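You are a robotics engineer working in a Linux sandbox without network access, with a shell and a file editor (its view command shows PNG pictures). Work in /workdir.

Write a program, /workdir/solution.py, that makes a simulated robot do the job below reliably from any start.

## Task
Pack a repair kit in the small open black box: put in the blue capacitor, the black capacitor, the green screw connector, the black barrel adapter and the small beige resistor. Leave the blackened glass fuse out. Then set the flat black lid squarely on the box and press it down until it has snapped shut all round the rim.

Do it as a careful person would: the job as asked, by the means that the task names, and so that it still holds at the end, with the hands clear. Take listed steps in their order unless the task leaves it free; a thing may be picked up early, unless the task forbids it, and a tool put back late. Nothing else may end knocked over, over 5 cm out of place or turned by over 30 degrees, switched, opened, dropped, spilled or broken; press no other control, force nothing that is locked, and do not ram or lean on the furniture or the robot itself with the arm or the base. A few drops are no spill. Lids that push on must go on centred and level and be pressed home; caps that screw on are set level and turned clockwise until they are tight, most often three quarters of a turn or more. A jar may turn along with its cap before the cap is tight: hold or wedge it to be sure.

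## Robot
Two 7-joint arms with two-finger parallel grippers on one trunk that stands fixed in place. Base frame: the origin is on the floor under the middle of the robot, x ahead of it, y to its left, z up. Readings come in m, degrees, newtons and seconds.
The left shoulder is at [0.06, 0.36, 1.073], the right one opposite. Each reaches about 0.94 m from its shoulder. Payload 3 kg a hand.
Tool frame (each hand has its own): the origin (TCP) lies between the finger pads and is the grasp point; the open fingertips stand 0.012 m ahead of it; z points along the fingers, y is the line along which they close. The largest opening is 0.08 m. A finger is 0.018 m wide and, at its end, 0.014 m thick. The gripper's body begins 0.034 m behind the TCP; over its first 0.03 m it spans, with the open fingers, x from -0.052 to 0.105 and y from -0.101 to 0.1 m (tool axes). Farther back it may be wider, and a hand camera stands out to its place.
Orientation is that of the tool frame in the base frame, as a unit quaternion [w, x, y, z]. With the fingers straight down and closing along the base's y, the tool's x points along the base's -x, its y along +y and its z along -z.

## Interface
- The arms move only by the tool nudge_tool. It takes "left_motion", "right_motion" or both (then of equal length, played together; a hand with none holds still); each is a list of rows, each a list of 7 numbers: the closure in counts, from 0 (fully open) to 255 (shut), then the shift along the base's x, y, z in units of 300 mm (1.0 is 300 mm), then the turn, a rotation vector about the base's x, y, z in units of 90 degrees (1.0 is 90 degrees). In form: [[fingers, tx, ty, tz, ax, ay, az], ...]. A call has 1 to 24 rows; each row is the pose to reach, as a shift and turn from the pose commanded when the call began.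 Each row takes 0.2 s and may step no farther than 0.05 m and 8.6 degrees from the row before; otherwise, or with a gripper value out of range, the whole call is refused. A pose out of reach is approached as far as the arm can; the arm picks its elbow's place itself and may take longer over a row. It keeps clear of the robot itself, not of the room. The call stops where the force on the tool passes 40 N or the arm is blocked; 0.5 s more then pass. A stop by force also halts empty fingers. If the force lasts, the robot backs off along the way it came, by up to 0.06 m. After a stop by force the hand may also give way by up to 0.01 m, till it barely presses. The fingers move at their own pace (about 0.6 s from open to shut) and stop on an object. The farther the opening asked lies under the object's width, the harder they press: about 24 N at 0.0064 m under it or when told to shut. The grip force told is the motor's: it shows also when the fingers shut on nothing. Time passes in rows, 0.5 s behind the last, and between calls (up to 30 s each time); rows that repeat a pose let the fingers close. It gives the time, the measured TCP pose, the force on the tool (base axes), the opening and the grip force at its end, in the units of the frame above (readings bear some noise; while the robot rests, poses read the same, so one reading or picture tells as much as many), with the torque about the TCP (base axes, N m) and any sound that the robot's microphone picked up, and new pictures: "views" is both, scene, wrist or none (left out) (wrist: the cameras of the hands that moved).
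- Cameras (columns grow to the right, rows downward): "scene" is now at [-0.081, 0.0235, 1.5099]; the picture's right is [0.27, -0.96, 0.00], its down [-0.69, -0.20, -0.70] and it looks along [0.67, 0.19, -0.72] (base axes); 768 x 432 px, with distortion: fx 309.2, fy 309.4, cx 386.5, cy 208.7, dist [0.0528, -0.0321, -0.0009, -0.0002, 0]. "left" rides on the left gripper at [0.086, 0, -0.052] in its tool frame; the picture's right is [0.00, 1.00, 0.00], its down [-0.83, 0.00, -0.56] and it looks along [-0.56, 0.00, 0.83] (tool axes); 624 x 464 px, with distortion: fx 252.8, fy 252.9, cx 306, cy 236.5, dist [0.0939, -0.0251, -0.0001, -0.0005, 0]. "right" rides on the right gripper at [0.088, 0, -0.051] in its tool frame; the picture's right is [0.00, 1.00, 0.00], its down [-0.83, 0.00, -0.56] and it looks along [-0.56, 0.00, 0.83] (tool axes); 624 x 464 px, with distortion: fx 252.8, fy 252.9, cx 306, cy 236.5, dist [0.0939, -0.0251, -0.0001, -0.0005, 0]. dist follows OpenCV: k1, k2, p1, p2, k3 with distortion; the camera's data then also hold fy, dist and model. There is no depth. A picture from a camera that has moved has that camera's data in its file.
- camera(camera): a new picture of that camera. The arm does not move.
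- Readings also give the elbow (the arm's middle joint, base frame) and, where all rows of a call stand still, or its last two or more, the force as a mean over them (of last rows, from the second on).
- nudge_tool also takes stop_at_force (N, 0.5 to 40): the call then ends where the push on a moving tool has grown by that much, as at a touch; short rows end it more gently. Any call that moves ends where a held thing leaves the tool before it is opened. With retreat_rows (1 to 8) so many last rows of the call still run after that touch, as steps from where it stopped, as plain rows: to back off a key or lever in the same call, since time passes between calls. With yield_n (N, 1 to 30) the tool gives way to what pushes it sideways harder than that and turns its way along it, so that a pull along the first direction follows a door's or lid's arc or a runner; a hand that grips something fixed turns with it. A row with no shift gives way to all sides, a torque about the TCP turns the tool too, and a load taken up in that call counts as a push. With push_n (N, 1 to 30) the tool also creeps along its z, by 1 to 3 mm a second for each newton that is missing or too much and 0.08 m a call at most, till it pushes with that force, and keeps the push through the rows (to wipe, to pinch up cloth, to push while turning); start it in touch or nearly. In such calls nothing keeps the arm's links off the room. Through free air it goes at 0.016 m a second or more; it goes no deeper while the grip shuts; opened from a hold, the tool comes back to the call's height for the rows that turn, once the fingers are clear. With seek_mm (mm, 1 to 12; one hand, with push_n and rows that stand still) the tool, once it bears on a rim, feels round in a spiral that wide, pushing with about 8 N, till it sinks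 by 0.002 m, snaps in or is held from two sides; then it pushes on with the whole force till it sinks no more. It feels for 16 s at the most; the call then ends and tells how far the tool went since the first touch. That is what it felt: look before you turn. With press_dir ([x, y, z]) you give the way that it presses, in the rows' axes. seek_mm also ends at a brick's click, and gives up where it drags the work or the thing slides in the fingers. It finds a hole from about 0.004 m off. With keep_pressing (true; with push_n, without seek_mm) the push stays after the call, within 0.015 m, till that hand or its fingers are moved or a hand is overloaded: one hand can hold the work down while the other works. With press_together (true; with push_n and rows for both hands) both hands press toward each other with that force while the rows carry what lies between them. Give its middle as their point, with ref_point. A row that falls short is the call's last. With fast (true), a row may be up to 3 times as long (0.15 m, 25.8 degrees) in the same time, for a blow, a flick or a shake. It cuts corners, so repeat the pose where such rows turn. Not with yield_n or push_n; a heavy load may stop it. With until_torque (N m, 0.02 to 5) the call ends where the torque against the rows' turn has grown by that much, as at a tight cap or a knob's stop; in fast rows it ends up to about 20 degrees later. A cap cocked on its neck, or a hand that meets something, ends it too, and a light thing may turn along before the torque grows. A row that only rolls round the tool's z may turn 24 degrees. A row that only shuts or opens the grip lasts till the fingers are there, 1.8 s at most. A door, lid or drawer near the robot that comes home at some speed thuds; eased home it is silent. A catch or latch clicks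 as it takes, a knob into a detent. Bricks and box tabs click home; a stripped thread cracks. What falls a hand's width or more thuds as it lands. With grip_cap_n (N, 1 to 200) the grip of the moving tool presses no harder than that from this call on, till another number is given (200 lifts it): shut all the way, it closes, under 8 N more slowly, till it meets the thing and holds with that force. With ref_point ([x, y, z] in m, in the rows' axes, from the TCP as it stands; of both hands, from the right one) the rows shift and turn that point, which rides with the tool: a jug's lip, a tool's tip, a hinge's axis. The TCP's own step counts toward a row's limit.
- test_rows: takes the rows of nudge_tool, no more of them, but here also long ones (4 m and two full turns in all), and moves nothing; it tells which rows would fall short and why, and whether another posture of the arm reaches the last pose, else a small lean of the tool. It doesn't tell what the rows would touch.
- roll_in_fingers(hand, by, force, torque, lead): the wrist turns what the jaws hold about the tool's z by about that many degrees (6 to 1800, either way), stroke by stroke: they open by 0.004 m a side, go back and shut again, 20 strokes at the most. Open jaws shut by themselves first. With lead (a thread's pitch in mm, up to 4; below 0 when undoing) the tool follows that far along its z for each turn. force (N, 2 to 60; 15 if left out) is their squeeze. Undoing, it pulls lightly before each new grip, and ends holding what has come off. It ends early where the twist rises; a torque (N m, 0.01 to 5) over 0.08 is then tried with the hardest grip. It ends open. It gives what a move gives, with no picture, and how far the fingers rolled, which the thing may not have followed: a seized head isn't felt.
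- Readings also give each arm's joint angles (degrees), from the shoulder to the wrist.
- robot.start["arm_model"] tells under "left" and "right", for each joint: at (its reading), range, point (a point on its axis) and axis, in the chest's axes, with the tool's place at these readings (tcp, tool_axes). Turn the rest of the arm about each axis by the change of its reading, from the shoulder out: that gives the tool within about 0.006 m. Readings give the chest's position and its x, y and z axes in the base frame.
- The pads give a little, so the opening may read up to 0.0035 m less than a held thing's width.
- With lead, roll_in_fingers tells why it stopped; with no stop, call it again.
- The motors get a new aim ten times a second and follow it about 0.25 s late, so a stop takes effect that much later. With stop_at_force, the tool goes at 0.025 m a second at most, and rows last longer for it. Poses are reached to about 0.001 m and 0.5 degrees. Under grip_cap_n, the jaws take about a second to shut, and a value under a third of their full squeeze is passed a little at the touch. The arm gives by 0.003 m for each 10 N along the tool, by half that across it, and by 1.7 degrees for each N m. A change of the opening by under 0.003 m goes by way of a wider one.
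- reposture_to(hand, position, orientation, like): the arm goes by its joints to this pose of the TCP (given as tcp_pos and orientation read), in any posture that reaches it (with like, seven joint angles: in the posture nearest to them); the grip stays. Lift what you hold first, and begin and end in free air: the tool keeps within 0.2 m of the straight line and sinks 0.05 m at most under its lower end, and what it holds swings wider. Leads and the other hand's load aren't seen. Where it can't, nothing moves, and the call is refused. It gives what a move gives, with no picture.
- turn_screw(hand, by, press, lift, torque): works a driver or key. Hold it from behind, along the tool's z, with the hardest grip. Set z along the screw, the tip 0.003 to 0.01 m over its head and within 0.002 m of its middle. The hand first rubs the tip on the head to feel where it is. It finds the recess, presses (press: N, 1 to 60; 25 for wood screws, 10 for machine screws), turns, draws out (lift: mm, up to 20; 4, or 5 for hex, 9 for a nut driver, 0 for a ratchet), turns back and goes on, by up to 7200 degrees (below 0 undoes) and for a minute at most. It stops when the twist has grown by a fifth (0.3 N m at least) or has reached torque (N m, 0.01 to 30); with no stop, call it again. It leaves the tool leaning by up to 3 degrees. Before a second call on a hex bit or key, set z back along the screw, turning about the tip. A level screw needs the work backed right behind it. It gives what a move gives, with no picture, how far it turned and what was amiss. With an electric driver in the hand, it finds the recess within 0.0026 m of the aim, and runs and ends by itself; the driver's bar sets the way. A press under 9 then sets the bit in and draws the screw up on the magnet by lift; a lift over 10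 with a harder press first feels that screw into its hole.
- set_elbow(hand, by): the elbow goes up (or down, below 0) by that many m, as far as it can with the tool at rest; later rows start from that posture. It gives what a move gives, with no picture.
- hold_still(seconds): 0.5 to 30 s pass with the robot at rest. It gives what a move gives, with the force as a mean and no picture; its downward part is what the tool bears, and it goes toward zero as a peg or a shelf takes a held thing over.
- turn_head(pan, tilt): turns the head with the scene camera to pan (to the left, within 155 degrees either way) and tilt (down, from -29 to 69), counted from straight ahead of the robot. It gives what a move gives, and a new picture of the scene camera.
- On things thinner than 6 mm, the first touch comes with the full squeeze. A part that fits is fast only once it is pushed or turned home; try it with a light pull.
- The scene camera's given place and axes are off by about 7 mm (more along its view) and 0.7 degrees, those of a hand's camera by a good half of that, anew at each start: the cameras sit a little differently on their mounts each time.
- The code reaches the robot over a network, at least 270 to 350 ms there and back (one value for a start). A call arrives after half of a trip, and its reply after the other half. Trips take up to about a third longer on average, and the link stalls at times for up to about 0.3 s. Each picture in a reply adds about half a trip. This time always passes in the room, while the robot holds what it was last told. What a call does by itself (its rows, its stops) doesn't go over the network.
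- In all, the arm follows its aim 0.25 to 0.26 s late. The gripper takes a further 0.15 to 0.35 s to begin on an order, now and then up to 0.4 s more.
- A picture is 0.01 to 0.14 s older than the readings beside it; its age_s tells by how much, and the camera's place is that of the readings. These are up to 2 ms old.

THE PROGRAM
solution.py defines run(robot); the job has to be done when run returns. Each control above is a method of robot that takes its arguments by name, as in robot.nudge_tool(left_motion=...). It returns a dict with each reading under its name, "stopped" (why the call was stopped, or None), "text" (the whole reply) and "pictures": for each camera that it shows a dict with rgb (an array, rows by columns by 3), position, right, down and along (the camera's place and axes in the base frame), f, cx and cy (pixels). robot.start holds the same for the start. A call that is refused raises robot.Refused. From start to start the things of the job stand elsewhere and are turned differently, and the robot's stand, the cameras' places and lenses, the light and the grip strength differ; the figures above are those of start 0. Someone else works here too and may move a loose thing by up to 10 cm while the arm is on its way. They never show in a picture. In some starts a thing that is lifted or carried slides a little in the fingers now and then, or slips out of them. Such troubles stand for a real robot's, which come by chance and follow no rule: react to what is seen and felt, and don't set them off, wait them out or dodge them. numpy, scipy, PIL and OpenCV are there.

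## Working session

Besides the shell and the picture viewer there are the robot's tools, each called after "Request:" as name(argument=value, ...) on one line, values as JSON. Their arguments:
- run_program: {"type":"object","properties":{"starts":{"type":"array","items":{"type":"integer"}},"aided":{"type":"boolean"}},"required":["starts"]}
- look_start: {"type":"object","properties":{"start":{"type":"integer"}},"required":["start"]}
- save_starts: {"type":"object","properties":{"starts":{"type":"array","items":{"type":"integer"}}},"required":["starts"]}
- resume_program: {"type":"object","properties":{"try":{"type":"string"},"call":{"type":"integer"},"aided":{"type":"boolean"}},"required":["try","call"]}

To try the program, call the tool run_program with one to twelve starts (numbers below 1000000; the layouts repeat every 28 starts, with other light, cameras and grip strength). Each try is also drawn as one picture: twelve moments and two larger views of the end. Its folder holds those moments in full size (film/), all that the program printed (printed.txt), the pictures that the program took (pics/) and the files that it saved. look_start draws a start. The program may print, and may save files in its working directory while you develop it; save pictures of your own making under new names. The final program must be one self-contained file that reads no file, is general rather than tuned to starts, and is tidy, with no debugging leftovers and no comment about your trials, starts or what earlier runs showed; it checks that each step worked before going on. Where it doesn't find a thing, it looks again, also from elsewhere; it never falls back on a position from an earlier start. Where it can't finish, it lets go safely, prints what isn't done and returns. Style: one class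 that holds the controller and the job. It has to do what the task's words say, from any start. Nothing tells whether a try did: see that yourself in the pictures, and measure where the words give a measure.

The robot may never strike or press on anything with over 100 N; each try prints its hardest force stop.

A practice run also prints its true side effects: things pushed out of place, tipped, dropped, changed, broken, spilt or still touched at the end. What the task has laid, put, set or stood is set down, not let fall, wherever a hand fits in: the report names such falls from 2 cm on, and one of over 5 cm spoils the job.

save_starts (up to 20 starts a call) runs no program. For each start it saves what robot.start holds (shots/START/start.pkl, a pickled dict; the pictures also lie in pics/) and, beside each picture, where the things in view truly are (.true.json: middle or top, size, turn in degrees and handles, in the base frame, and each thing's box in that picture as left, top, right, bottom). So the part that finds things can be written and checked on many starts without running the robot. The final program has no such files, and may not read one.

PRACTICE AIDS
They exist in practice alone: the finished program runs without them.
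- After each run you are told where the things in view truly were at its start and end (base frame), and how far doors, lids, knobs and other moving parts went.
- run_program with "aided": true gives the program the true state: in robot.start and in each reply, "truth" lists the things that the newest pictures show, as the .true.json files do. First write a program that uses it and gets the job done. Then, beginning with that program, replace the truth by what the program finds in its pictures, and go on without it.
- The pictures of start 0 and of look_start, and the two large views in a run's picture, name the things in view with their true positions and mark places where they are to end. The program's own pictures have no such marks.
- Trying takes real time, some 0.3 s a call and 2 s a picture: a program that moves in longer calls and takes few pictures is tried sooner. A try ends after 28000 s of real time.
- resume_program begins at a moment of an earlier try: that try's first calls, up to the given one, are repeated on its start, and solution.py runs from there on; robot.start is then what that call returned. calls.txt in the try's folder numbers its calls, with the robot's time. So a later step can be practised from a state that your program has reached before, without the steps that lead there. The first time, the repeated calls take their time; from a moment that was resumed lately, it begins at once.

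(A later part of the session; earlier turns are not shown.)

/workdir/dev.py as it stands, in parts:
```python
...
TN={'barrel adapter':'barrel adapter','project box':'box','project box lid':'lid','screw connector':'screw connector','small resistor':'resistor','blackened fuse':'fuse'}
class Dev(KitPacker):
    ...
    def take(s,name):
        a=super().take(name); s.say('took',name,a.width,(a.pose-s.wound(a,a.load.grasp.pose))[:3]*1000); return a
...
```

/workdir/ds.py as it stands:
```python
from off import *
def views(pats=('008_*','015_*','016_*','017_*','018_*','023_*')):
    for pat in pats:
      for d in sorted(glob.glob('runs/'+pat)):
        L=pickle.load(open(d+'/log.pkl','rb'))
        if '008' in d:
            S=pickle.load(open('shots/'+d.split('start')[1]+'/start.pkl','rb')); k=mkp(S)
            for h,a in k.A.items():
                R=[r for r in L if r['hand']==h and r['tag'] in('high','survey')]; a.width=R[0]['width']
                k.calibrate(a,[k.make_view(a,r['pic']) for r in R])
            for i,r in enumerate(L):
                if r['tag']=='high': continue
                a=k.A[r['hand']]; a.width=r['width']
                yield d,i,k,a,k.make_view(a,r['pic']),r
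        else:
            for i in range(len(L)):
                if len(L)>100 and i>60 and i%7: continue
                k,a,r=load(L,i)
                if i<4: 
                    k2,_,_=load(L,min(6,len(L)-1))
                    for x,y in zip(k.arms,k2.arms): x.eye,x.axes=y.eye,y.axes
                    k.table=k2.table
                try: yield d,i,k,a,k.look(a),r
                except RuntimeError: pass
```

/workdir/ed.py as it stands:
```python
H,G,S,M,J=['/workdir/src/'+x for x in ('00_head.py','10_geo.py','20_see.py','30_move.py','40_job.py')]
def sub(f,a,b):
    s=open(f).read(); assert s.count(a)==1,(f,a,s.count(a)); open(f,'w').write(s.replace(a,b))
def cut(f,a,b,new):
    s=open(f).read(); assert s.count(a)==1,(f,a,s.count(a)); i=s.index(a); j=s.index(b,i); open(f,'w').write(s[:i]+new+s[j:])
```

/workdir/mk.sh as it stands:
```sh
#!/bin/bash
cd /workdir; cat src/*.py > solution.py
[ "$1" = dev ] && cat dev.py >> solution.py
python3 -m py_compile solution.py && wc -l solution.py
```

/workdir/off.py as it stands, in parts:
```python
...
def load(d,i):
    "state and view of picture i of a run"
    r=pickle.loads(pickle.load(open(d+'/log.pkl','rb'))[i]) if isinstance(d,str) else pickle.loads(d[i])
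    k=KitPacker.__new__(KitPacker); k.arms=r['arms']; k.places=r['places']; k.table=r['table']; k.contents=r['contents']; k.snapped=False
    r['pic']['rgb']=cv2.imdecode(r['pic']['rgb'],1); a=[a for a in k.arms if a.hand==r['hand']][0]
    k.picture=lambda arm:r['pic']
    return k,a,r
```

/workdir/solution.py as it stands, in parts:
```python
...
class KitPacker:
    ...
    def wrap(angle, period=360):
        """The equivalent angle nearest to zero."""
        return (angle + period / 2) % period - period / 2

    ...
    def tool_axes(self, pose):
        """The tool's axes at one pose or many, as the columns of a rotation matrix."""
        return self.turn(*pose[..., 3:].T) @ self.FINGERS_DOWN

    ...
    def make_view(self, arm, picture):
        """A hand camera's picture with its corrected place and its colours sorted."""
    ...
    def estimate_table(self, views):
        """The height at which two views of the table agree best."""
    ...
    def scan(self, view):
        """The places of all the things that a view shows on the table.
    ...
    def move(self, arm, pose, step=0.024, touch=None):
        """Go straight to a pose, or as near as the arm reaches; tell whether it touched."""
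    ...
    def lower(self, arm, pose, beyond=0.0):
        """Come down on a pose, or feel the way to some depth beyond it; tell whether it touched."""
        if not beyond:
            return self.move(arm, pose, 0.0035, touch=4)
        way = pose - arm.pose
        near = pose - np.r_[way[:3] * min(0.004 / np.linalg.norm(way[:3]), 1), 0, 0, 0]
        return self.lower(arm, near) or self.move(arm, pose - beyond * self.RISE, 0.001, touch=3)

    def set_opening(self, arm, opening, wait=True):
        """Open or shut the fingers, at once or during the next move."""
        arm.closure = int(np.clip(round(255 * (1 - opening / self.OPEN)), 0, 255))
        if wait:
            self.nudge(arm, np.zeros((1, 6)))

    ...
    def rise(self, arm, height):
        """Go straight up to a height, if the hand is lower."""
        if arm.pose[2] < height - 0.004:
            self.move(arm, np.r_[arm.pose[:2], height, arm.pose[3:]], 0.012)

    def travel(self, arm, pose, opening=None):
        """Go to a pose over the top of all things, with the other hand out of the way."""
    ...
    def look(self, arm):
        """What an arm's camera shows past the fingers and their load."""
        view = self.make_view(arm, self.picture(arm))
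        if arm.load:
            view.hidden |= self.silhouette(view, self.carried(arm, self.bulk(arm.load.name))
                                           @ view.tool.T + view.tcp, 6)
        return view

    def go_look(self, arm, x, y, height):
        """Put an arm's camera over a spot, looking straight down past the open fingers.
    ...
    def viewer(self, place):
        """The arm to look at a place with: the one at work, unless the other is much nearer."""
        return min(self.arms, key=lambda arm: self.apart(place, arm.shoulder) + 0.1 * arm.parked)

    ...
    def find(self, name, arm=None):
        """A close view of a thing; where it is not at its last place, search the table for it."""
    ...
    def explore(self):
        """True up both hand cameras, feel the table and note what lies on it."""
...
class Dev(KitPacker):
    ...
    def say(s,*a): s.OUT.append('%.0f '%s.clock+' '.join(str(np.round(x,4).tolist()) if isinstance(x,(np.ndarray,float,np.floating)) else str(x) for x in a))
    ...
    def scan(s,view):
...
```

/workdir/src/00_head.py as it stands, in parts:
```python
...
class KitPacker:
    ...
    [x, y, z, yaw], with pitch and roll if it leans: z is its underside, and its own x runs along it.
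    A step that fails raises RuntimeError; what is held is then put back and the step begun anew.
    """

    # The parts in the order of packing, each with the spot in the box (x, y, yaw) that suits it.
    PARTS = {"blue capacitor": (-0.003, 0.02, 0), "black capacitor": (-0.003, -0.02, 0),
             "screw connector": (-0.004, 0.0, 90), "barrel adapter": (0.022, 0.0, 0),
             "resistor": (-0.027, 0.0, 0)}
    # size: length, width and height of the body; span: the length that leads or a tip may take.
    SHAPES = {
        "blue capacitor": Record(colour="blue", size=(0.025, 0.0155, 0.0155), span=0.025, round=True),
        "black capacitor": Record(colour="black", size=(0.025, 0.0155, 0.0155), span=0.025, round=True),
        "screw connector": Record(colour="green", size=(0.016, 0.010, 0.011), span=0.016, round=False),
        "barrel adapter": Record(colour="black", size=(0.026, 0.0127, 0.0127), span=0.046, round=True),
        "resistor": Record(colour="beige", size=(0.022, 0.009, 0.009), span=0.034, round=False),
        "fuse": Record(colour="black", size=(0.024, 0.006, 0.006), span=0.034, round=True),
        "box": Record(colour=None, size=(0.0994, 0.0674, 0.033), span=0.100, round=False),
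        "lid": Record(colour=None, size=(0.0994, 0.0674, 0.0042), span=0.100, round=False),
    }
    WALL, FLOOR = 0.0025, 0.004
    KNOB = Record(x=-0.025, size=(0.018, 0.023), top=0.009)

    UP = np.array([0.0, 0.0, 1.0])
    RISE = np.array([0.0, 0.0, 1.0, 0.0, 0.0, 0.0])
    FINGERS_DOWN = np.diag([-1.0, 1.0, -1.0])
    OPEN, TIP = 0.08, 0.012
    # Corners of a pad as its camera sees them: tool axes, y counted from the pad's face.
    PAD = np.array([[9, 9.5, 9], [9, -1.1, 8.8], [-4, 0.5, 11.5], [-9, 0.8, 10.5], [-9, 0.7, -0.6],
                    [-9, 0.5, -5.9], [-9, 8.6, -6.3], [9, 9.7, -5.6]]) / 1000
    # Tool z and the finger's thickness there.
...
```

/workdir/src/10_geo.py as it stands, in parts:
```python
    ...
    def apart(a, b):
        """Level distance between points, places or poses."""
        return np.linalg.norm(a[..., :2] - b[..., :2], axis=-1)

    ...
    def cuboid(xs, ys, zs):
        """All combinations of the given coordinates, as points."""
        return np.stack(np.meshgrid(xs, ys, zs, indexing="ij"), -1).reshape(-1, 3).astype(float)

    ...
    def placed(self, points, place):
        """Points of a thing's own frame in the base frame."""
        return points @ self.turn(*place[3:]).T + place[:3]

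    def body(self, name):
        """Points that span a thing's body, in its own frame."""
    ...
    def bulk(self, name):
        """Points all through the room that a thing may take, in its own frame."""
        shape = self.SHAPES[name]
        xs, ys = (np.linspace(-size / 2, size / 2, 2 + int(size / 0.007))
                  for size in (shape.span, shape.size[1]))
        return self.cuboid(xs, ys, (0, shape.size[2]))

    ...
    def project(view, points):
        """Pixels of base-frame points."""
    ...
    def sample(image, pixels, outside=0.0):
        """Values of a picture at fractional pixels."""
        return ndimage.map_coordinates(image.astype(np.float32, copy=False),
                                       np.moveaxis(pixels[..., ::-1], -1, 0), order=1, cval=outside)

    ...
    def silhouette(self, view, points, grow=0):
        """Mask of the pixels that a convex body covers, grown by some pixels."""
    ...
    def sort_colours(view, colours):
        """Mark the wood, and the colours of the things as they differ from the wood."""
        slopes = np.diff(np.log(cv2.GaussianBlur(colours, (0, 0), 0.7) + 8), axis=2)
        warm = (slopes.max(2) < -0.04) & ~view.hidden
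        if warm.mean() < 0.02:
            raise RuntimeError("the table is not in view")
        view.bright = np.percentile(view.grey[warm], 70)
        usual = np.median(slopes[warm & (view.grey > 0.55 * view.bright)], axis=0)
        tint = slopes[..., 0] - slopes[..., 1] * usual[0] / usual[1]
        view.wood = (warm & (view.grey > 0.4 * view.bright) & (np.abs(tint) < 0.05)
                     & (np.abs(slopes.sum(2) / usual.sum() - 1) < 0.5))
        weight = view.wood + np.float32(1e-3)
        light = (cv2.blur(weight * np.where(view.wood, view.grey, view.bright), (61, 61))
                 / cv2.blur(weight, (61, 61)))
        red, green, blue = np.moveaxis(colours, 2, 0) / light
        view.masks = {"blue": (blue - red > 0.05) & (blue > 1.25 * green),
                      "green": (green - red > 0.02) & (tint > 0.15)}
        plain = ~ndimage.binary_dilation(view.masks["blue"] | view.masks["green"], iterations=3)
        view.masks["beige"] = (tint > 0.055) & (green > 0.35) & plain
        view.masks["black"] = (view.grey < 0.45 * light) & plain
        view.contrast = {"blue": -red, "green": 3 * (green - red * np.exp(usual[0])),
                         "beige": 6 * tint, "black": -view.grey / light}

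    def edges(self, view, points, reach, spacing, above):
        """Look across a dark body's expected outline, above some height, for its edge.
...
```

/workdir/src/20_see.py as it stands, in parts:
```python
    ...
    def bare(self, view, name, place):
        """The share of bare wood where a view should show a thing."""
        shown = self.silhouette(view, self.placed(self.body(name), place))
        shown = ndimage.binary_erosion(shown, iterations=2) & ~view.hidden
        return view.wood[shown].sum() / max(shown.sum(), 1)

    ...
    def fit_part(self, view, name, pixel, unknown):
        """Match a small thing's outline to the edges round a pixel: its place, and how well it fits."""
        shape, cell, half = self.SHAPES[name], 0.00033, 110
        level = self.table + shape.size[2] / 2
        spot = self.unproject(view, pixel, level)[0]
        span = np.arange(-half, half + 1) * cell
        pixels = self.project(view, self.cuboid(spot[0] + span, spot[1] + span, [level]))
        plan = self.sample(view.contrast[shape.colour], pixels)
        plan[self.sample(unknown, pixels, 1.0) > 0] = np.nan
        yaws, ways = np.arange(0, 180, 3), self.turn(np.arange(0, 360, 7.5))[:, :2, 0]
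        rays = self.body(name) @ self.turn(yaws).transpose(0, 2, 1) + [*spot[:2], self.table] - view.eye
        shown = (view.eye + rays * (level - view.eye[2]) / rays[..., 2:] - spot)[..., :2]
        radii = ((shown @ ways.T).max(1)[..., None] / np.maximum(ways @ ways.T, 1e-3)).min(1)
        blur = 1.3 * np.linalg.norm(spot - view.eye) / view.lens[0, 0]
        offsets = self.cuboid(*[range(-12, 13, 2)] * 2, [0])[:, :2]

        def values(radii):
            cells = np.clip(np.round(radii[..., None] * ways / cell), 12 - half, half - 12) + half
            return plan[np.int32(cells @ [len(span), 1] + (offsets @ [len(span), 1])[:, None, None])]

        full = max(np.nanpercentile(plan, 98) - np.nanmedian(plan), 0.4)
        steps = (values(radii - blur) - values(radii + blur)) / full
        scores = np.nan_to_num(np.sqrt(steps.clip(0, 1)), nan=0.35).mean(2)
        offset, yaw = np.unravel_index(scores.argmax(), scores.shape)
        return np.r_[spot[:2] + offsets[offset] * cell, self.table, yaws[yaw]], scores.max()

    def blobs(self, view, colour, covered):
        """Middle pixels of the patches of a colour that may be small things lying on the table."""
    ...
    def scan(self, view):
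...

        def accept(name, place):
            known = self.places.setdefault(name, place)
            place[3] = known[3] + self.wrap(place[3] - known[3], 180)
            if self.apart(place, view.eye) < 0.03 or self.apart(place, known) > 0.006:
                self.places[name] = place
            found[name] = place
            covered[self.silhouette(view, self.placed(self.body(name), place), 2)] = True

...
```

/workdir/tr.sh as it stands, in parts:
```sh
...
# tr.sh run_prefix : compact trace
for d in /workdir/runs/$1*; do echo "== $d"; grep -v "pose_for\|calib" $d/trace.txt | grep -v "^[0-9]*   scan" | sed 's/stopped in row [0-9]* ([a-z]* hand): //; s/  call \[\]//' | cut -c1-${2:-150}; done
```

View /workdir/tmp/a.png

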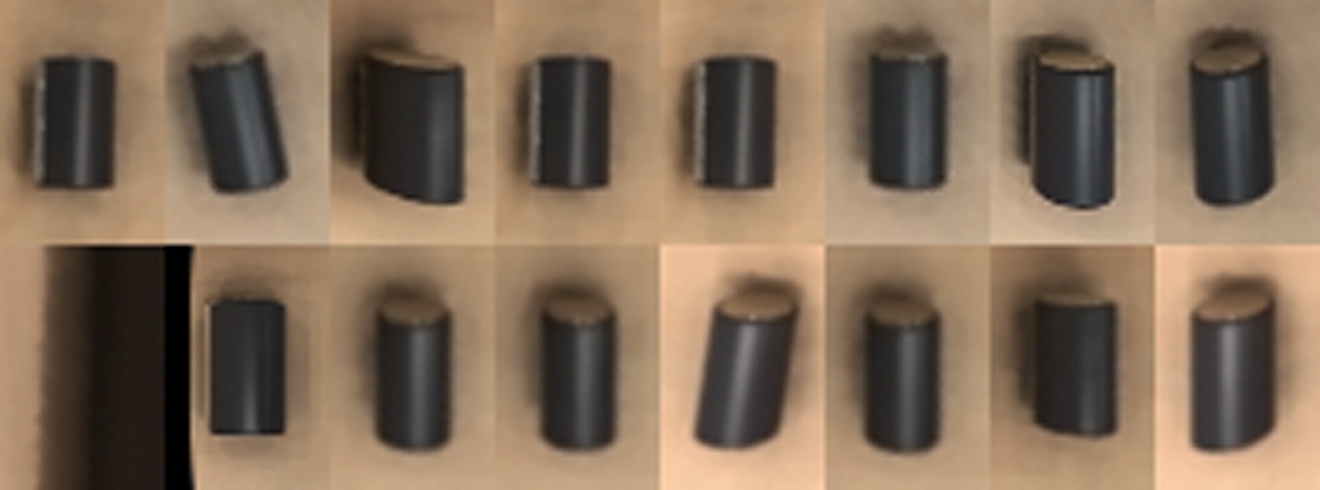

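```bash
cd /workdir && cat > dev_roll.py <<'E'

class Roll(Dev):
    def work(s):
        views = [s.make_view(arm, s.robot.start["pictures"][arm.hand]) for arm in s.arms]
        s.table = s.estimate_table(views); s.explore()
        P={}
        for n in ('blue capacitor','black capacitor'):
            s.find(n); P[n]=s.places[n].copy()
        for step in range(5):
            for n,p in P.items():
                arm=s.viewer(p)
                s.go_look(arm,*p[:2],0.17); s.look(arm)
                t=min([t for t in s.truth if t['name']=='capacitor'],key=lambda t:np.linalg.norm(np.array(t['centre'][:2])-p[:2]))
                p[:2]=t['centre'][:2]; p[3]+=s.wrap(t['yaw']+90-p[3],180)
                def pose(pitch):
                    q=np.r_[p[:2],s.table+0.00775,p[3]+90+(180 if abs(s.wrap(p[3]+90-170))>90 else 0),pitch,0]
                    q[:3]-=s.tool_axes(q)[:,2]*0.0098; return q
                s.travel(arm,pose(28),0.038); s.move(arm,pose(28)+0.02*s.RISE); s.lower(arm,pose(28)); s.set_opening(arm,0); s.say('w',arm.width)
                s.move(arm,pose(28)+0.02*s.RISE); s.move(arm,pose(-28)+0.02*s.RISE); s.lower(arm,pose(-28),0.002)
                s.set_opening(arm,0.038); s.rise(arm,0.82)
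                s.scan(s.look(arm))
            for dx,dy,h in ((0.05,0.1,0.3),(-0.05,-0.1,0.3)):
                s.go_look(arm,p[0]+dx,p[1]+dy,h); s.scan(s.look(arm))
        for n,p in P.items():
            s.go_look(arm,*p[:2],0.17); s.scan(s.look(arm))
Dev=Roll
E
./mk.sh dev && cat dev_roll.py >> solution.py; python3 - <<'E'
import json,glob
for s in (22,13,16,4):
    T={}
    for f in glob.glob(f'/workdir/shots/{s}/pics/*.true.json'):
        J=json.load(open(f)); J=J if isinstance(J,list) else J.get('things',J)
        for t in J: T[(t['name'],round(t['centre'][0],2),round(t['centre'][1],2))]=t['yaw']
    print(s,T)
E
```

```text
1171 solution.pyTraceback (most recent call last):
  File "<stdin>", line 6, in <module>
KeyError: 'yaw'
```

Request:
run_program(starts=[22], aided=true)

```text
start 22: the program ran to its end; ended at 341 s after 177 calls; force stops 0; side effects: none; picture: runs/024_start22/film.png
truly, at the start (base frame, m): capacitor middle [0.7, 0.137, 0.748], turned 0.0 degrees; project box middle [0.918, 0.072, 0.756], turned -22.0 degrees; capacitor middle [0.79, 0.138, 0.748], turned 0.0 degrees; screw connector middle [0.61, -0.073, 0.745], turned -88.0 degrees; barrel adapter middle [0.66, -0.088, 0.746], turned 0.0 degrees; small resistor middle [0.823, 0.198, 0.744], turned -21.0 degrees; project box lid middle [0.75, -0.17, 0.744], turned 0.0 degrees; microfibre cloth middle [0.761, 0.471, 0.743]
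truly, at the end (base frame, m): capacitor middle [0.688, 0.139, 0.748], turned -180.0 degrees; project box middle [0.918, 0.072, 0.756], turned -22.0 degrees; capacitor middle [0.711, 0.159, 0.748], turned -179.0 degrees; screw connector middle [0.61, -0.073, 0.745], turned -88.0 degrees; barrel adapter middle [0.66, -0.088, 0.746], turned 0.0 degrees; small resistor middle [0.823, 0.198, 0.744], turned -21.0 degrees; project box lid middle [0.75, -0.17, 0.744], turned 0.0 degrees; microfibre cloth middle [0.761, 0.471, 0.743]
clock 340 cpu 26 pics 39
```

```bash
cd /workdir && cat runs/024_start22/trace.txt | cut -c1-170 | grep -v "release\|call" | tail -42; python3 - <<'E'
from off import *
L=pickle.load(open('runs/024_start22/log.pkl','rb')); ims=[]
for i in range(5,len(L)):
    k,a,r=load(L,i); v=k.make_view(a,r['pic'])
    for t in r['truth']:
        if t['name']=='capacitor':
            p=np.r_[t['centre'][:2],0.74,t['yaw']+90]
            s=np.linspace(-0.022,0.022,88); g=k.placed(k.cuboid(s,s[14:74],[0.008]),p)
            q=k.project(v,g).reshape(88,60,2).astype(np.float32)
            im=cv2.remap(r['pic']['rgb'][...,::-1],q[...,0],q[...,1],cv2.INTER_CUBIC); im=im.copy(); cv2.putText(im,str(i),(1,10),0,0.35,(0,255,255)); ims.append(im)
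while len(ims)%16: ims.append(0*im)
cv2.imwrite('tmp/a.png',cv2.resize(np.vstack([np.hstack(ims[i:i+16]) for i in range(0,len(ims),16)]),None,fx=1.5,fy=1.5))
E
```

```text
10 calib right True [6.951, -3.8716, -10.0174]
25 table 0.7496 0.74
25   scan 2 lid:e-0.3,1.1,0.1 box:e-1.8,0.8,-0.0 screw:e-2.2,1.7,-2.0 fuse:e-54.5,274.4,69.0 black:e-39.9,-219.1,0.0 [2, 62, 28, 75, -33, 49, -134]
25   scan 2 lid:e-0.0,0.7,0.2 box:e-0.8,1.5,0.1 resis:e-0.4,2.2,6.0 fuse:e-0.0,-1.9,0.0 [2, 62, 28, 75, -33, 49, -134]
42 calib left True [-4.6201, 1.8336, -1.3449]
42   scan 4 box:e-2.2,0.5,-0.1 blue :e-1.2,1.0,3.0 resis:e-0.6,0.9,0.0 fuse:e-2.4,-4.0,0.0 black:e-1.4,-0.1,0.0 barre:e-1.6,6.4,0.0 [23, 47, 11, 75, -51, 51, -88]
42   scan 4 box:e-0.0,0.4,-0.2 blue :e-1.4,1.2,3.0 resis:e-0.5,3.0,-9.0 fuse:e-1.0,-3.7,0.0 barre:e-1.2,6.2,0.0 black:e-1.2,0.6,0.0 [23, 47, 11, 75, -51, 51, -88]
47   scan 5 blue :e-1.2,-0.3,0.0 resis:e0.1,-0.4,6.0 black:e-0.7,-1.1,0.0 [23, 40, 4, 101, -55, 45, -59]
50   scan 6 box:e1.4,-2.2,-0.2 resis:e-0.2,-0.4,-3.0 black:e-0.8,-1.2,0.0 [21, 52, 5, 79, -49, 52, -70]
60 w 0.0238
71   scan 8 blue :e-2.6,-0.1,0.0 [-1, 67, 34, 55, -21, 91, -153]
84 w 0.0242
109   scan 10 black:e-1.7,-1.1,-3.0 [1, 73, 33, 42, -22, 97, -157]
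114   scan 11 box:e-2.2,1.3,-0.3 blue :e-2.5,0.5,0.0 resis:e-1.8,0.3,3.0 black:e-1.3,0.3,3.0 [9, 42, 10, 79, -48, 56, -84]
118   scan 12 box:e-0.9,0.3,-0.2 blue :e-1.1,0.9,3.0 screw:e-2.7,-0.5,-17.0 resis:e-0.0,2.4,6.0 fuse:e-1.5,-3.4,0.0 black:e-0.7,0.2,0.0 barre:e-1.0,6.1,0.0 [23, 40, 15, 8
130 w 0.0241
141   scan 14 black:e-1.6,0.0,-3.0 [-2, 68, 36, 54, -23, 91, -152]
153 w 0.024
164   scan 16 black:e-2.0,-0.5,-3.0 [0, 72, 33, 44, -22, 95, -156]
168   scan 17 box:e-2.7,1.6,-0.5 blue :e-1.9,-0.3,0.0 resis:e-0.9,-0.3,3.0 black:e-1.4,0.2,3.0 [7, 33, 11, 92, -49, 58, -72]
172   scan 18 box:e-1.1,0.4,0.2 lid:e-2.3,2.0,-0.3 blue :e-1.1,0.7,0.0 screw:e-2.3,-0.0,-2.0 resis:e0.5,2.1,6.0 fuse:e-2.0,-3.3,0.0 black:e-1.4,1.9,0.0 [19, 28, 19, 102, 
183 w 0.0239
194   scan 20 blue :e-3.4,-0.9,3.0 black:e-1.7,0.5,-4.0 [-2, 68, 37, 54, -24, 92, -152]
206 w 0.0238
218   scan 22 black:e-2.8,-0.0,-4.0 [0, 72, 34, 44, -23, 96, -155]
222   scan 23 box:e-2.5,1.3,-0.2 blue :e-2.1,-0.1,0.0 resis:e-1.2,-0.1,3.0 black:e-1.5,0.8,2.0 [7, 32, 13, 94, -49, 58, -71]
227   scan 24 box:e-1.7,0.2,0.1 lid:e-2.4,2.0,-0.2 blue :e-1.0,0.6,0.0 screw:e-1.7,-0.0,-2.0 resis:e0.1,1.8,6.0 fuse:e-2.3,-3.2,0.0 black:e-1.1,0.1,-1.0 [18, 27, 20, 102,
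237 w 0.0239
248   scan 26 blue :e-2.4,-0.6,0.0 black:e-2.6,0.9,-4.0 [-4, 66, 38, 59, -24, 89, -151]
262 w 0.0242
272   scan 28 [-1, 71, 35, 46, -23, 95, -155]
277   scan 29 box:e-3.0,1.5,-0.7 blue :e1.7,1.1,0.0 resis:e-1.3,-0.0,0.0 black:e-1.2,0.9,11.0 [6, 33, 13, 93, -49, 58, -72]
281   scan 30 box:e-0.7,0.4,0.2 lid:e-1.9,1.7,-0.2 blue :e-1.2,2.7,0.0 screw:e-1.5,0.1,-2.0 resis:e0.6,2.3,6.0 fuse:e-1.5,-3.7,0.0 black:e-0.7,2.6,-1.0 [18, 28, 20, 102, 
292 w 0.0242
303   scan 32 black:e-1.2,0.4,-4.0 [-4, 66, 38, 58, -24, 90, -151]
315 w 0.0241
326   scan 34 black:e-2.1,-0.1,2.0 [-2, 69, 35, 51, -23, 93, -154]
330   scan 35 box:e-2.9,1.7,-0.4 blue :e-1.8,-0.5,3.0 resis:e-1.1,-0.1,3.0 black:e-1.5,1.0,5.0 [6, 31, 14, 96, -50, 57, -70]
334   scan 36 box:e-1.5,0.4,0.3 lid:e-2.4,1.8,-0.1 blue :e-1.0,2.1,0.0 screw:e-2.5,-0.2,-2.0 resis:e-0.3,2.0,6.0 fuse:e-1.7,-3.7,0.0 barre:e51.2,250.5,3.0 [18, 27, 21, 10
338   scan 37 blue :e-0.6,-1.0,0.0 resis:e0.3,-0.4,6.0 barre:e51.3,247.9,3.0 [14, 40, 15, 102, -62, 49, -56]
340   scan 38 blue :e-1.1,-1.4,0.0 resis:e0.4,-0.6,6.0 black:e-0.1,-0.6,-1.0 [13, 41, 14, 100, -61, 49, -57]
```

View /workdir/tmp/a.png

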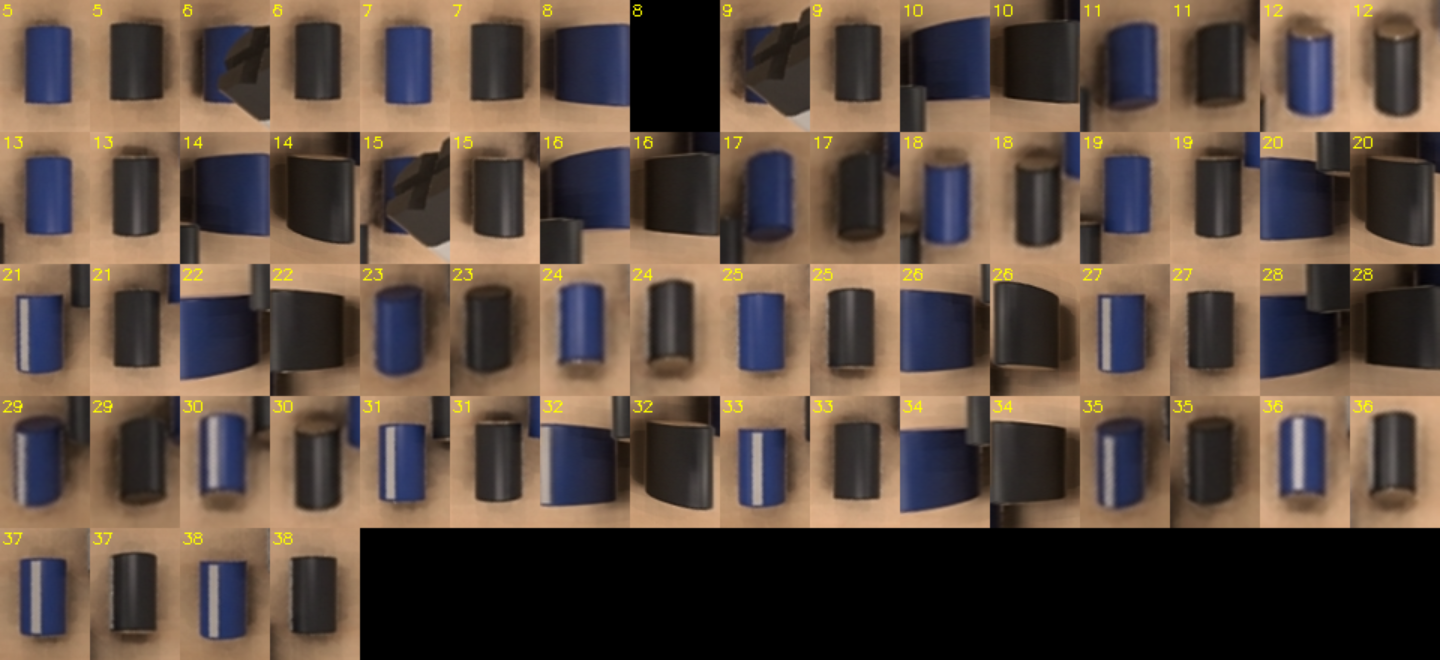

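```bash
cd /workdir && cp -r src src_v1 && cat > d2.py <<'E'
from ds import *
import collections
E=collections.defaultdict(list); odd=[]; n=0; t0=time.process_time()
def truename(t,v,k):
    if t['name']!='capacitor': return TN.get(t['name'])
    p=np.r_[t['centre'][:2],0.74,t['yaw']+90]; m=k.silhouette(v,k.placed(k.body('blue capacitor'),p))&~v.hidden
    return 'blue capacitor' if v.masks['blue'][m].sum()>0.15*m.sum() else 'black capacitor'
for d,i,k,a,v,r in views(('008_*','015_*','016_*','017_*','018_*','023_*','024_*','02[5-9]_*','03*')):
    if not r['truth']: continue
    if SYN:=(len(sys.argv)>1):
        if '024' not in d: continue
        rgb=r['pic']['rgb'].astype(float); b=np.clip((rgb[...,2]-rgb[...,0])/25,0,1)[...,None]
        dark=np.median(rgb[v.wood],0)*[0.26,0.30,0.38]
        k.places.pop('black capacitor',None)
        for t in r['truth']:
            if t['name']=='capacitor' and truename(t,v,k)=='black capacitor':
                m=k.silhouette(v,k.placed(k.body('blue capacitor'),np.r_[t['centre'][:2],0.74,t['yaw']+90]),4); rgb[m]=np.median(rgb[v.wood],0); b[m]=0
        r['pic']['rgb']=(rgb*(1-b)+b*dark).astype(np.uint8); v=k.look(a)
    f=k.scan(v); n+=1
    T=collections.defaultdict(list)
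    for t in r['truth']: T[truename(t,v,k)].append(t)
    for nm,p in f.items():
        c=[np.r_[(p[:2]-t['centre'][:2])*1000,(p[3]-t['yaw']-(90 if t['tilt']>60 else 0)+90)%180-90] for t in T[nm]]
        x=min(c,key=lambda x:np.hypot(*x[:2])) if c else None
        if x is None or np.hypot(*x[:2])>12:
            t=min(r['truth'],key=lambda t:np.linalg.norm(t['centre'][:2]-p[:2]))
            odd.append((d[5:],i,nm,np.round(p[:2],2).tolist(),t['name'],int(1000*np.linalg.norm(t['centre'][:2]-p[:2]))))
        else: E[nm].append(x)
for nm in sorted(E):
    x=np.array(E[nm]); print(nm,len(x),np.round(np.percentile(np.abs(x),90,axis=0),1))
print(n,len(odd),collections.Counter((o[2],o[4] if o[5]<70 else None) for o in odd))
if len(odd)<45:
    for o in odd: print(*o)
print((time.process_time()-t0)/n)
E
(python3 d2.py > tmp/old.txt 2>&1 &) ; sleep 3
python3 - <<'E'
from ed import *
cut(H,'    # size: length, width','    WALL, FLOOR','''    # size: length, width and height of the body; span: the length that leads or a tip may take.
    SHAPES = {
        "blue capacitor": Record(colour="blue", size=(0.025, 0.0155, 0.0155), span=0.025, round=True),
        "black capacitor": Record(colour="black", size=(0.025, 0.0155, 0.0155), span=0.025, round=True),
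        "screw connector": Record(colour="green", size=(0.016, 0.010, 0.011), span=0.016, round=False),
        "barrel adapter": Record(colour="black", size=(0.026, 0.0127, 0.0127), span=0.046, round=True),
        "resistor": Record(colour="beige", size=(0.022, 0.009, 0.009), span=0.034, round=False),
        "fuse": Record(colour="black", size=(0.024, 0.006, 0.006), span=0.034, round=True),
        "box": Record(colour=None, size=(0.0994, 0.0674, 0.033), span=0.100, round=False),
        "lid": Record(colour=None, size=(0.0994, 0.0674, 0.0042), span=0.100, round=False),
    }
    # How bright the black parts are in blue light, against the wood.
    SHADES = {"black capacitor": 0.38, "barrel adapter": 0.19, "fuse": 0.48}
''')
sub(G,'''        view.contrast = {"blue": -red, "green": 3 * (green - red * np.exp(usual[0])),
                         "beige": 6 * tint, "black": -view.grey / light}
''','''        view.contrast = {"blue": -red, "green": 3 * (green - red * np.exp(usual[0])),
                         "beige": 6 * tint, "black": -view.grey / light}
        view.shade = blue / np.exp(usual @ [1 / 3, 2 / 3])
''')
sub(S,'''        plan = self.sample(view.contrast[shape.colour], pixels)
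''','''        plan = self.sample(view.contrast[shape.colour], pixels).reshape(len(span), -1)
        plan = cv2.morphologyEx(plan, cv2.MORPH_CLOSE, np.ones((13, 13))).ravel()  # bridges a printed stripe
''')
sub(S,'''        return np.r_[spot[:2] + offsets[offset] * cell, self.table, yaws[yaw]], scores.max()
''','''        place, score = np.r_[spot[:2] + offsets[offset] * cell, self.table, yaws[yaw]], scores.max()
        if name in self.SHADES:
            core = self.placed(self.bulk(name) * [0.35, 0.6, 0] + [0, 0, shape.size[2] / 2], place)
            shade = np.percentile(self.sample(view.shade, self.project(view, core), 1.0), 35)
            score -= 0.4 * max(abs(np.log((shade + 0.01) / self.SHADES[name])) - 0.25, 0)
        return place, score
''')
sub(S,'''                accept(name, place)
        for colour in view.masks:
''','''                accept(name, place)
        for name in (slabs.keys() & self.places.keys()) - found.keys():
            if self.bare(view, name, self.places[name]) < 0.05:
                covered |= self.silhouette(view, self.placed(self.body(name), self.places[name]), 2)
        for colour in view.masks:
''')
E
python3 d2.py > tmp/new.txt 2>&1; sleep 20; cat tmp/old.txt tmp/new.txt
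```

```text
barrel adapter 144 [1.8 7.  0. ]
black capacitor 171 [2.2 2.6 3. ]
blue capacitor 127 [2.3 3.2 3. ]
box 321 [2.2 2.1 0.5]
fuse 138 [2.5 6.8 3. ]
lid 281 [2.1 2.6 0.3]
resistor 159 [2.5 2.5 6. ]
screw connector 153 [2.5 1.9 9. ]
584 84 Counter({('barrel adapter', 'capacitor'): 49, ('black capacitor', 'barrel adapter'): 20, ('fuse', 'small resistor'): 5, ('resistor', None): 5, ('fuse', 'blackened fuse'): 2, ('resistor', 'screw connector'): 1, ('fuse', None): 1, ('fuse', 'screw connector'): 1})
0.5782186356643836
barrel adapter 176 [1.7 6.9 0. ]
black capacitor 218 [2.3 2.1 7. ]
blue capacitor 127 [2.1 2.8 3. ]
box 321 [2.2 2.1 0.5]
fuse 139 [2.6 6.8 3. ]
lid 281 [2.1 2.6 0.3]
resistor 159 [2.7 2.5 6. ]
screw connector 153 [2.2 1.8 9. ]
584 12 Counter({('fuse', 'small resistor'): 3, ('fuse', 'blackened fuse'): 2, ('black capacitor', 'barrel adapter'): 1, ('resistor', 'screw connector'): 1, ('fuse', None): 1, ('black capacitor', 'project box lid'): 1, ('resistor', None): 1, ('barrel adapter', 'barrel adapter'): 1, ('fuse', 'capacitor'): 1})
008_start1 4 black capacitor [0.66, -0.08] barrel adapter 7
008_start24 1 resistor [0.56, 0.21] screw connector 66
017_start24 0 fuse [0.8, -0.33] project box lid 209
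018_start24 3 black capacitor [0.65, 0.01] project box lid 34
018_start24 24 resistor [0.55, 0.06] capacitor 112
023_start16 4 fuse [0.88, -0.09] blackened fuse 12
023_start16 4 barrel adapter [0.69, -0.11] barrel adapter 40
023_start16 5 fuse [0.89, -0.09] blackened fuse 14
023_start19 7 fuse [0.78, 0.14] capacitor 5
023_start22 0 fuse [0.82, 0.19] small resistor 3
023_start7 11 fuse [0.92, 0.25] small resistor 4
024_start22 0 fuse [0.83, 0.19] small resistor 5
0.5912228351232877
```

```bash
cd /workdir && sed -i "s/for d,i,k,a,v,r in views((/for d,i,k,a,v,r in views(('024_*',) if len(sys.argv)>1 else (/" d2.py && python3 - <<'E'
s=open('d2.py').read()
s=s.replace("    for t in r['truth']: T[truename(t,v,k)].append(t)","    for t in r['truth']: T[truename(t,v,k)].append(t)\n    if SYN: print(i,{n[:5]:np.round(p,3).tolist() for n,p in f.items() if k.apart(p,np.array([0.69,0.14]))<0.012})")
open('d2.py','w').write(s)
E
python3 d2.py syn | tail -32; python3 - <<'E'
from ds import *
ims=[]
want={('008_start1',4):(0.66,-0.08),('023_start19',7):(0.78,0.14),('023_start16',4):(0.69,-0.11),('023_start22',0):(0.82,0.19),('023_start7',11):(0.92,0.25),('018_start24',3):(0.65,0.01)}
for d,i,k,a,v,r in views(('008_start1','023_start19','023_start16','023_start22','018_*')):
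    if (d[5:],i) in want:
        px=k.project(v,np.r_[want[d[5:],i],0.745]); im=r['pic']['rgb'][...,::-1].copy(); cv2.circle(im,tuple(np.int32(px)),25,(0,255,255)); ims.append(im)
        for q in k.blobs(v,'black',np.zeros_like(v.hidden)):
            if np.linalg.norm(q-px)<20: print(d,i,[round(k.fit_part(v,n,q,v.hidden)[1],2) for n in k.SHADES])
ims.append(0*im)
cv2.imwrite('tmp/a.png',np.vstack([np.hstack(ims[:3]),np.hstack(ims[3:6])]))
E
```

```text
17 {'black': [0.698, 0.137, 0.74, 102.0]}
18 {'black': [0.698, 0.137, 0.74, 90.0]}
19 {'black': [0.698, 0.136, 0.74, 90.0]}
20 {'black': [0.698, 0.138, 0.74, 87.0]}
21 {'black': [0.699, 0.137, 0.74, 90.0]}
22 {}
23 {'black': [0.692, 0.138, 0.74, 90.0]}
24 {'black': [0.693, 0.138, 0.74, 90.0]}
25 {'black': [0.693, 0.137, 0.74, 90.0]}
26 {'black': [0.69, 0.138, 0.74, 90.0]}
27 {'black': [0.691, 0.138, 0.74, 90.0]}
28 {}
29 {'black': [0.693, 0.139, 0.74, 105.0]}
30 {'black': [0.692, 0.138, 0.74, 90.0]}
31 {'black': [0.692, 0.138, 0.74, 90.0]}
32 {'black': [0.692, 0.138, 0.74, 87.0]}
33 {'black': [0.69, 0.138, 0.74, 93.0]}
34 {}
35 {'black': [0.692, 0.14, 0.74, 90.0]}
36 {'black': [0.687, 0.139, 0.74, 90.0]}
37 {'black': [0.688, 0.138, 0.74, 90.0]}
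38 {'black': [0.687, 0.138, 0.74, 90.0]}
barrel adapter 4 [1.4 9.4 0. ]
black capacitor 28 [2.6 1.2 3. ]
box 17 [2.9 2.  0.5]
fuse 8 [2.3 4.  0. ]
lid 7 [2.4 2.  0.2]
resistor 27 [1.2 2.2 6. ]
screw connector 6 [2.3 1.2 9.5]
39 1 Counter({('fuse', 'small resistor'): 1})
024_start22 0 fuse [0.83, 0.19] small resistor 5
0.8610878976153847
runs/008_start1 4 [np.float32(0.47), np.float32(0.38), np.float32(0.21)]
runs/023_start19 7 [np.float32(0.43), np.float32(0.17), np.float32(0.48)]
runs/023_start22 0 [np.float32(0.43), np.float32(0.25), np.float32(0.73)]
```

View /workdir/tmp/a.png

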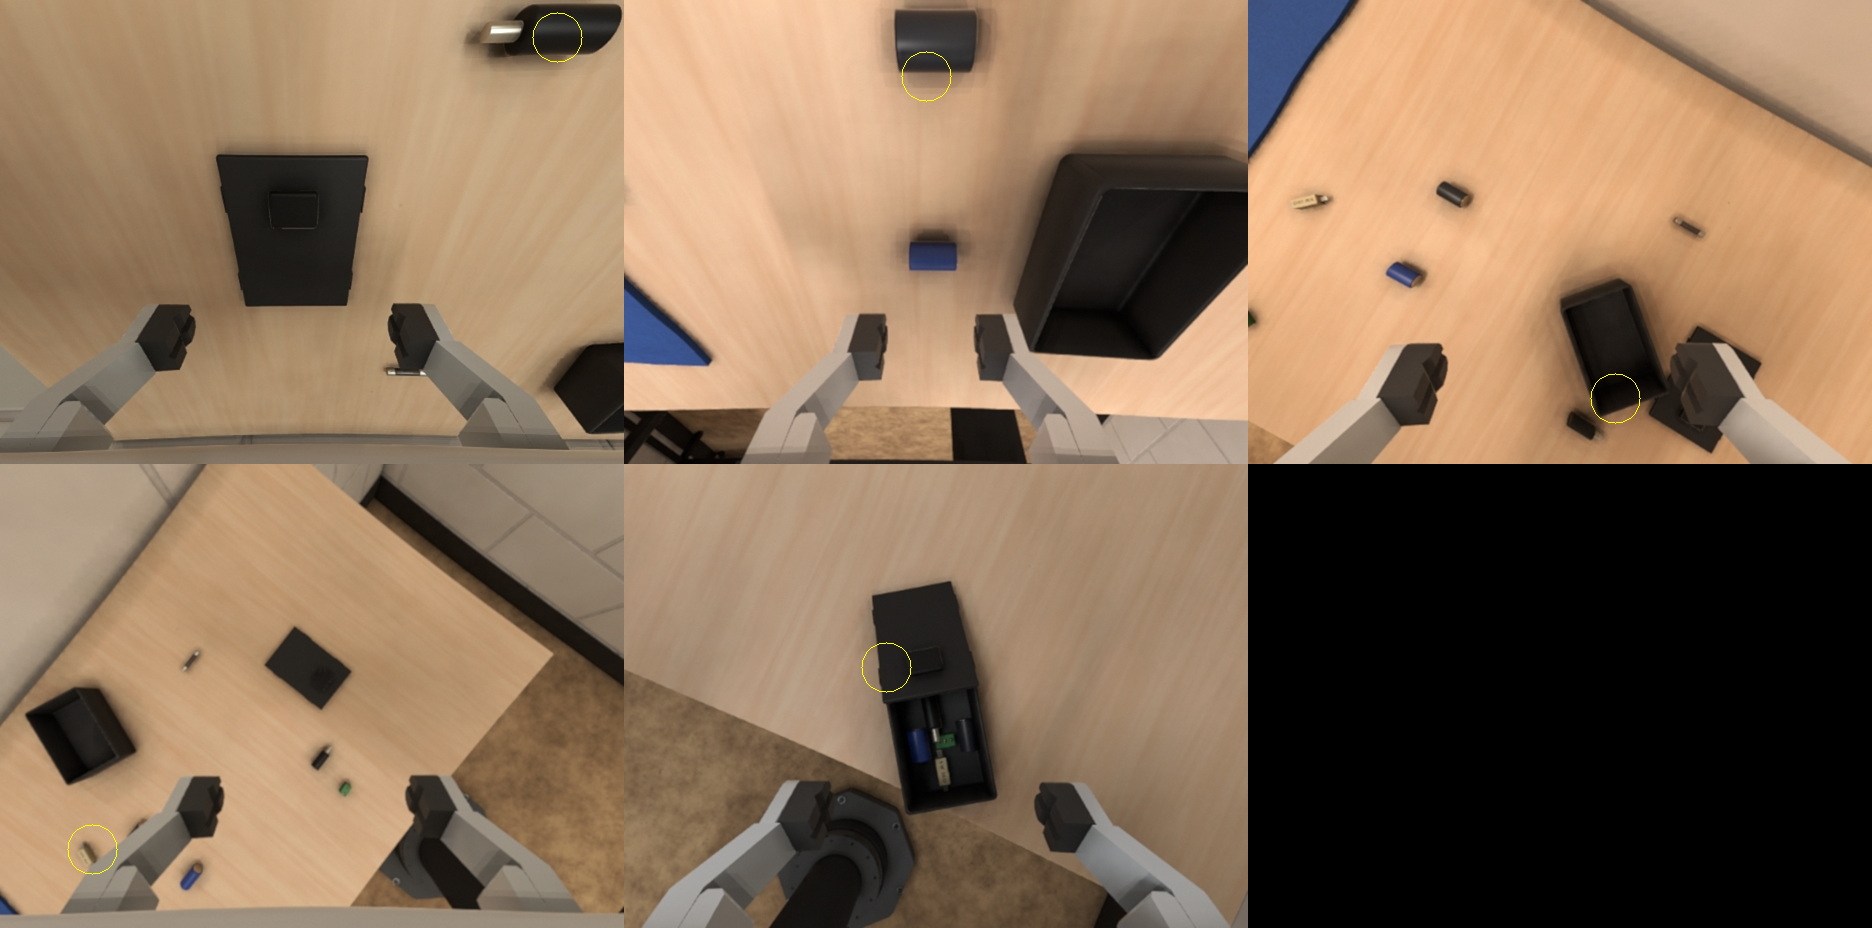

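```bash
cd /workdir && for s in 0 13 16 19 22; do echo == $s; grep -v "scan\|pose_for" runs/023_start$s/trace.txt | sed -n '/took lid/,$p' | tail -n +2 | sed 's/stopped in row [0-9]* ([a-z]* hand): //; s/  call \[\]//' | cut -c1-200; cat runs/023_start$s/printed.txt; done; sed -i 's/max(score - 0.45, 0)/max(score - 0.5, 0)/' src/20_see.py; python3 d2.py
```

```text
== 0
245 lid in hand [-0.1013, 0.2353, 0.1025] [-0.0017, 0.43, -0.5128]
257  the forc 3 [0.5762, 0.1444, 0.7917, 1.2609, -0.2266, -0.2317] [-0.1, 0.8, -0.4] 0.0227
262   call ['heard: snap'] None 24 [0.5768, 0.1458, 0.79, 1.1451, -0.8032, 0.1066] [-2.6, -2.3, 19.4] 0.0227
262 RECOVER
264  the force 4 [0.5764, 0.145, 0.7902, 1.1459, -0.4583, -0.0046] [0.6, 1.0, 1.0] 0.0227
264 release right lid [0.5764, 0.145, 0.7902, 1.1459, -0.4583, -0.0046]
272  the forc 16 [0.6351, 0.1304, 0.7895, 1.2603, 0.1158, -0.1133] [0.5, -0.4, 1.0] 0.0
280 RECOVER
280 release right None [0.6342, 0.1627, 0.7894, 1.8329, -0.2328, 0.2255]
282 RECOVER
282 release right None [0.6329, 0.1606, 0.7955, 1.8332, -0.1164, 0.1127]
291  the forc 16 [0.6349, 0.1302, 0.7895, 1.8333, 0.3437, 0.0055] [-0.1, 0.3, 0.7] 0.0
298  the forc 16 [0.6332, 0.1636, 0.7894, 1.9478, -0.1165, 0.1126] [-0.1, 1.0, 0.8] 0.0
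Setback: the right hand has not arrived.
Setback: the right hand has not arrived.
Setback: the right hand has not arrived.
The kit is packed and the lid is shut.
clock 306 cpu 19 pics 28
== 13
256 lid in hand [-2.7073, -0.0299, -0.0972] [0.002, 0.2588, -0.2398]
268  the forc 3 [0.6924, -0.0273, 0.7921, 23.0693, 0.1123, 0.0229] [0.6, -0.1, 2.4] 0.0229
274   call ['heard: snap'] None 24 [0.6938, -0.0264, 0.7903, 23.0693, -0.2245, -0.0458] [-3.7, -2.0, 22.5] 0.0229
274 RECOVER
275  the force 4 [0.6944, -0.0263, 0.7905, 23.0693, -0.2245, -0.0458] [0.7, -0.2, 2.1] 0.0229
275 release right lid [0.6944, -0.0263, 0.7905, 23.0693, -0.2245, -0.0458]
284  the forc 16 [0.7517, -0.019, 0.7894, 23.0692, 0.0, 0.0] [-0.3, 0.6, 0.3] 0.0002
291  the forc 16 [0.7402, 0.0115, 0.7896, 22.957, -0.1123, -0.0228] [0.9, 0.2, 1.7] 0.0002
Setback: the right hand has not arrived.
The kit is packed and the lid is shut.
clock 298 cpu 19 pics 28
== 16
240 lid in hand [-2.2581, 0.2043, 0.0763] [-0.0103, 0.3787, -0.1225]
251  the forc 3 [0.6862, 0.0061, 0.7914, 49.0303, 0.2085, 0.0951] [-0.1, -0.3, 1.0] 0.0227
256   call ['heard: snap'] None 24 [0.6878, 0.0069, 0.7899, 49.1345, -0.3601, -0.0387] [-4.9, -2.9, 21.6] 0.0227
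256 RECOVER
258  the force 4 [0.6884, 0.0068, 0.7894, 49.1345, -0.3601, -0.0387] [-0.4, 0.0, 2.6] 0.0227
258 release right lid [0.6884, 0.0068, 0.7894, 49.1345, -0.3601, -0.0387]
267  the forc 16 [0.7374, 0.0408, 0.7896, 49.5423, 0.104, 0.048] [0.3, -0.1, 1.3] 0.0002
275  the forc 16 [0.7143, 0.0619, 0.7896, 49.0303, -0.2085, -0.0951] [-0.4, -0.5, 2.7] 0.0002
Setback: the right hand has not arrived.
The kit is packed and the lid is shut.
clock 282 cpu 20 pics 29
== 19
216 lid in hand [-0.7, -0.2187, 0.0883] [-0.0134, 0.443, 0.0178]
226  the force 3 [0.6774, 0.0488, 0.7958, -1.4915, -0.9136, 0.2411] [-0.5, 0.1, 0.2] 0.0226
232   call ['heard: snap'] None 24 [0.6784, 0.0498, 0.7903, -1.6059, -0.568, 0.3517] [-2.6, -1.6, 15.5] 0.0226
232 RECOVER
233  the force 4 [0.6777, 0.0492, 0.7904, -1.4906, -0.3392, 0.3482] [-1.2, -0.5, 1.6] 0.0226
233 release right lid [0.6777, 0.0492, 0.7904, -1.4906, -0.3392, 0.3482]
242  the forc 16 [0.7345, 0.0315, 0.7895, -1.8333, -0.1146, 0.0018] [-0.5, -0.2, -0.2] 0.0
249 RECOVER
249 release right None [0.7355, 0.0648, 0.7893, -1.8332, -0.1164, -0.1127]
251 RECOVER
251 release right None [0.7343, 0.0623, 0.7958, -1.9479, -0.0058, -0.3437]
260  the forc 16 [0.735, 0.032, 0.7894, -2.0624, -0.2291, 0.0041] [0.1, 0.6, 0.8] 0.0
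268  the forc 16 [0.7362, 0.0633, 0.7896, -1.7187, 0.1146, -0.0017] [-0.4, 0.3, 1.3] 0.0
Setback: the right hand has not arrived.
Setback: the right hand has not arrived.
Setback: the right hand has not arrived.
The kit is packed and the lid is shut.
clock 275 cpu 20 pics 26
== 22
241 lid in hand [-1.2247, -0.3638, -0.0283] [-0.0145, 0.2679, 0.3611]
253  the force 3 [0.7014, 0.0079, 0.7919, -20.9807, -0.6345, 0.3506] [0.1, -0.4, 0.4] 0.0227
259   call ['heard: snap'] None 24 [0.7029, 0.0087, 0.7902, -21.567, -0.8365, 0.5094] [-3.3, 0.0, 20.2] 0.0227
259 RECOVER
260  the force 4 [0.703, 0.0087, 0.7904, -21.567, -0.8365, 0.5094] [-0.2, -0.2, 1.3] 0.0227
260 release right lid [0.703, 0.0087, 0.7904, -21.567, -0.8365, 0.5094]
270  the forc 16 [0.7486, -0.0301, 0.7893, -22.0133, 0.0219, 0.1124] [-1.1, 0.1, 0.9] 0.0
277  the forc 16 [0.7619, 0.0032, 0.7895, -22.0133, 0.0219, 0.1124] [0.0, 0.9, 0.9] 0.0
Setback: the right hand has not arrived.
The kit is packed and the lid is shut.
clock 284 cpu 19 pics 28
barrel adapter 175 [1.7 6.9 0. ]
black capacitor 209 [2.2 2.1 7. ]
blue capacitor 126 [2.1 2.8 3. ]
box 321 [2.2 2.1 0.5]
fuse 140 [2.6 6.8 3. ]
lid 281 [2.1 2.6 0.3]
resistor 159 [2.7 2.5 6. ]
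screw connector 153 [2.2 1.8 9. ]
584 6 Counter({('fuse', 'blackened fuse'): 2, ('fuse', 'small resistor'): 2, ('fuse', None): 1, ('barrel adapter', 'barrel adapter'): 1})
017_start24 0 fuse [0.8, -0.33] project box lid 209
023_start16 4 fuse [0.88, -0.09] blackened fuse 12
023_start16 4 barrel adapter [0.69, -0.11] barrel adapter 40
023_start16 5 fuse [0.89, -0.09] blackened fuse 14
023_start7 11 fuse [0.92, 0.25] small resistor 4
024_start22 0 fuse [0.83, 0.19] small resistor 5
0.6149171232037671
```

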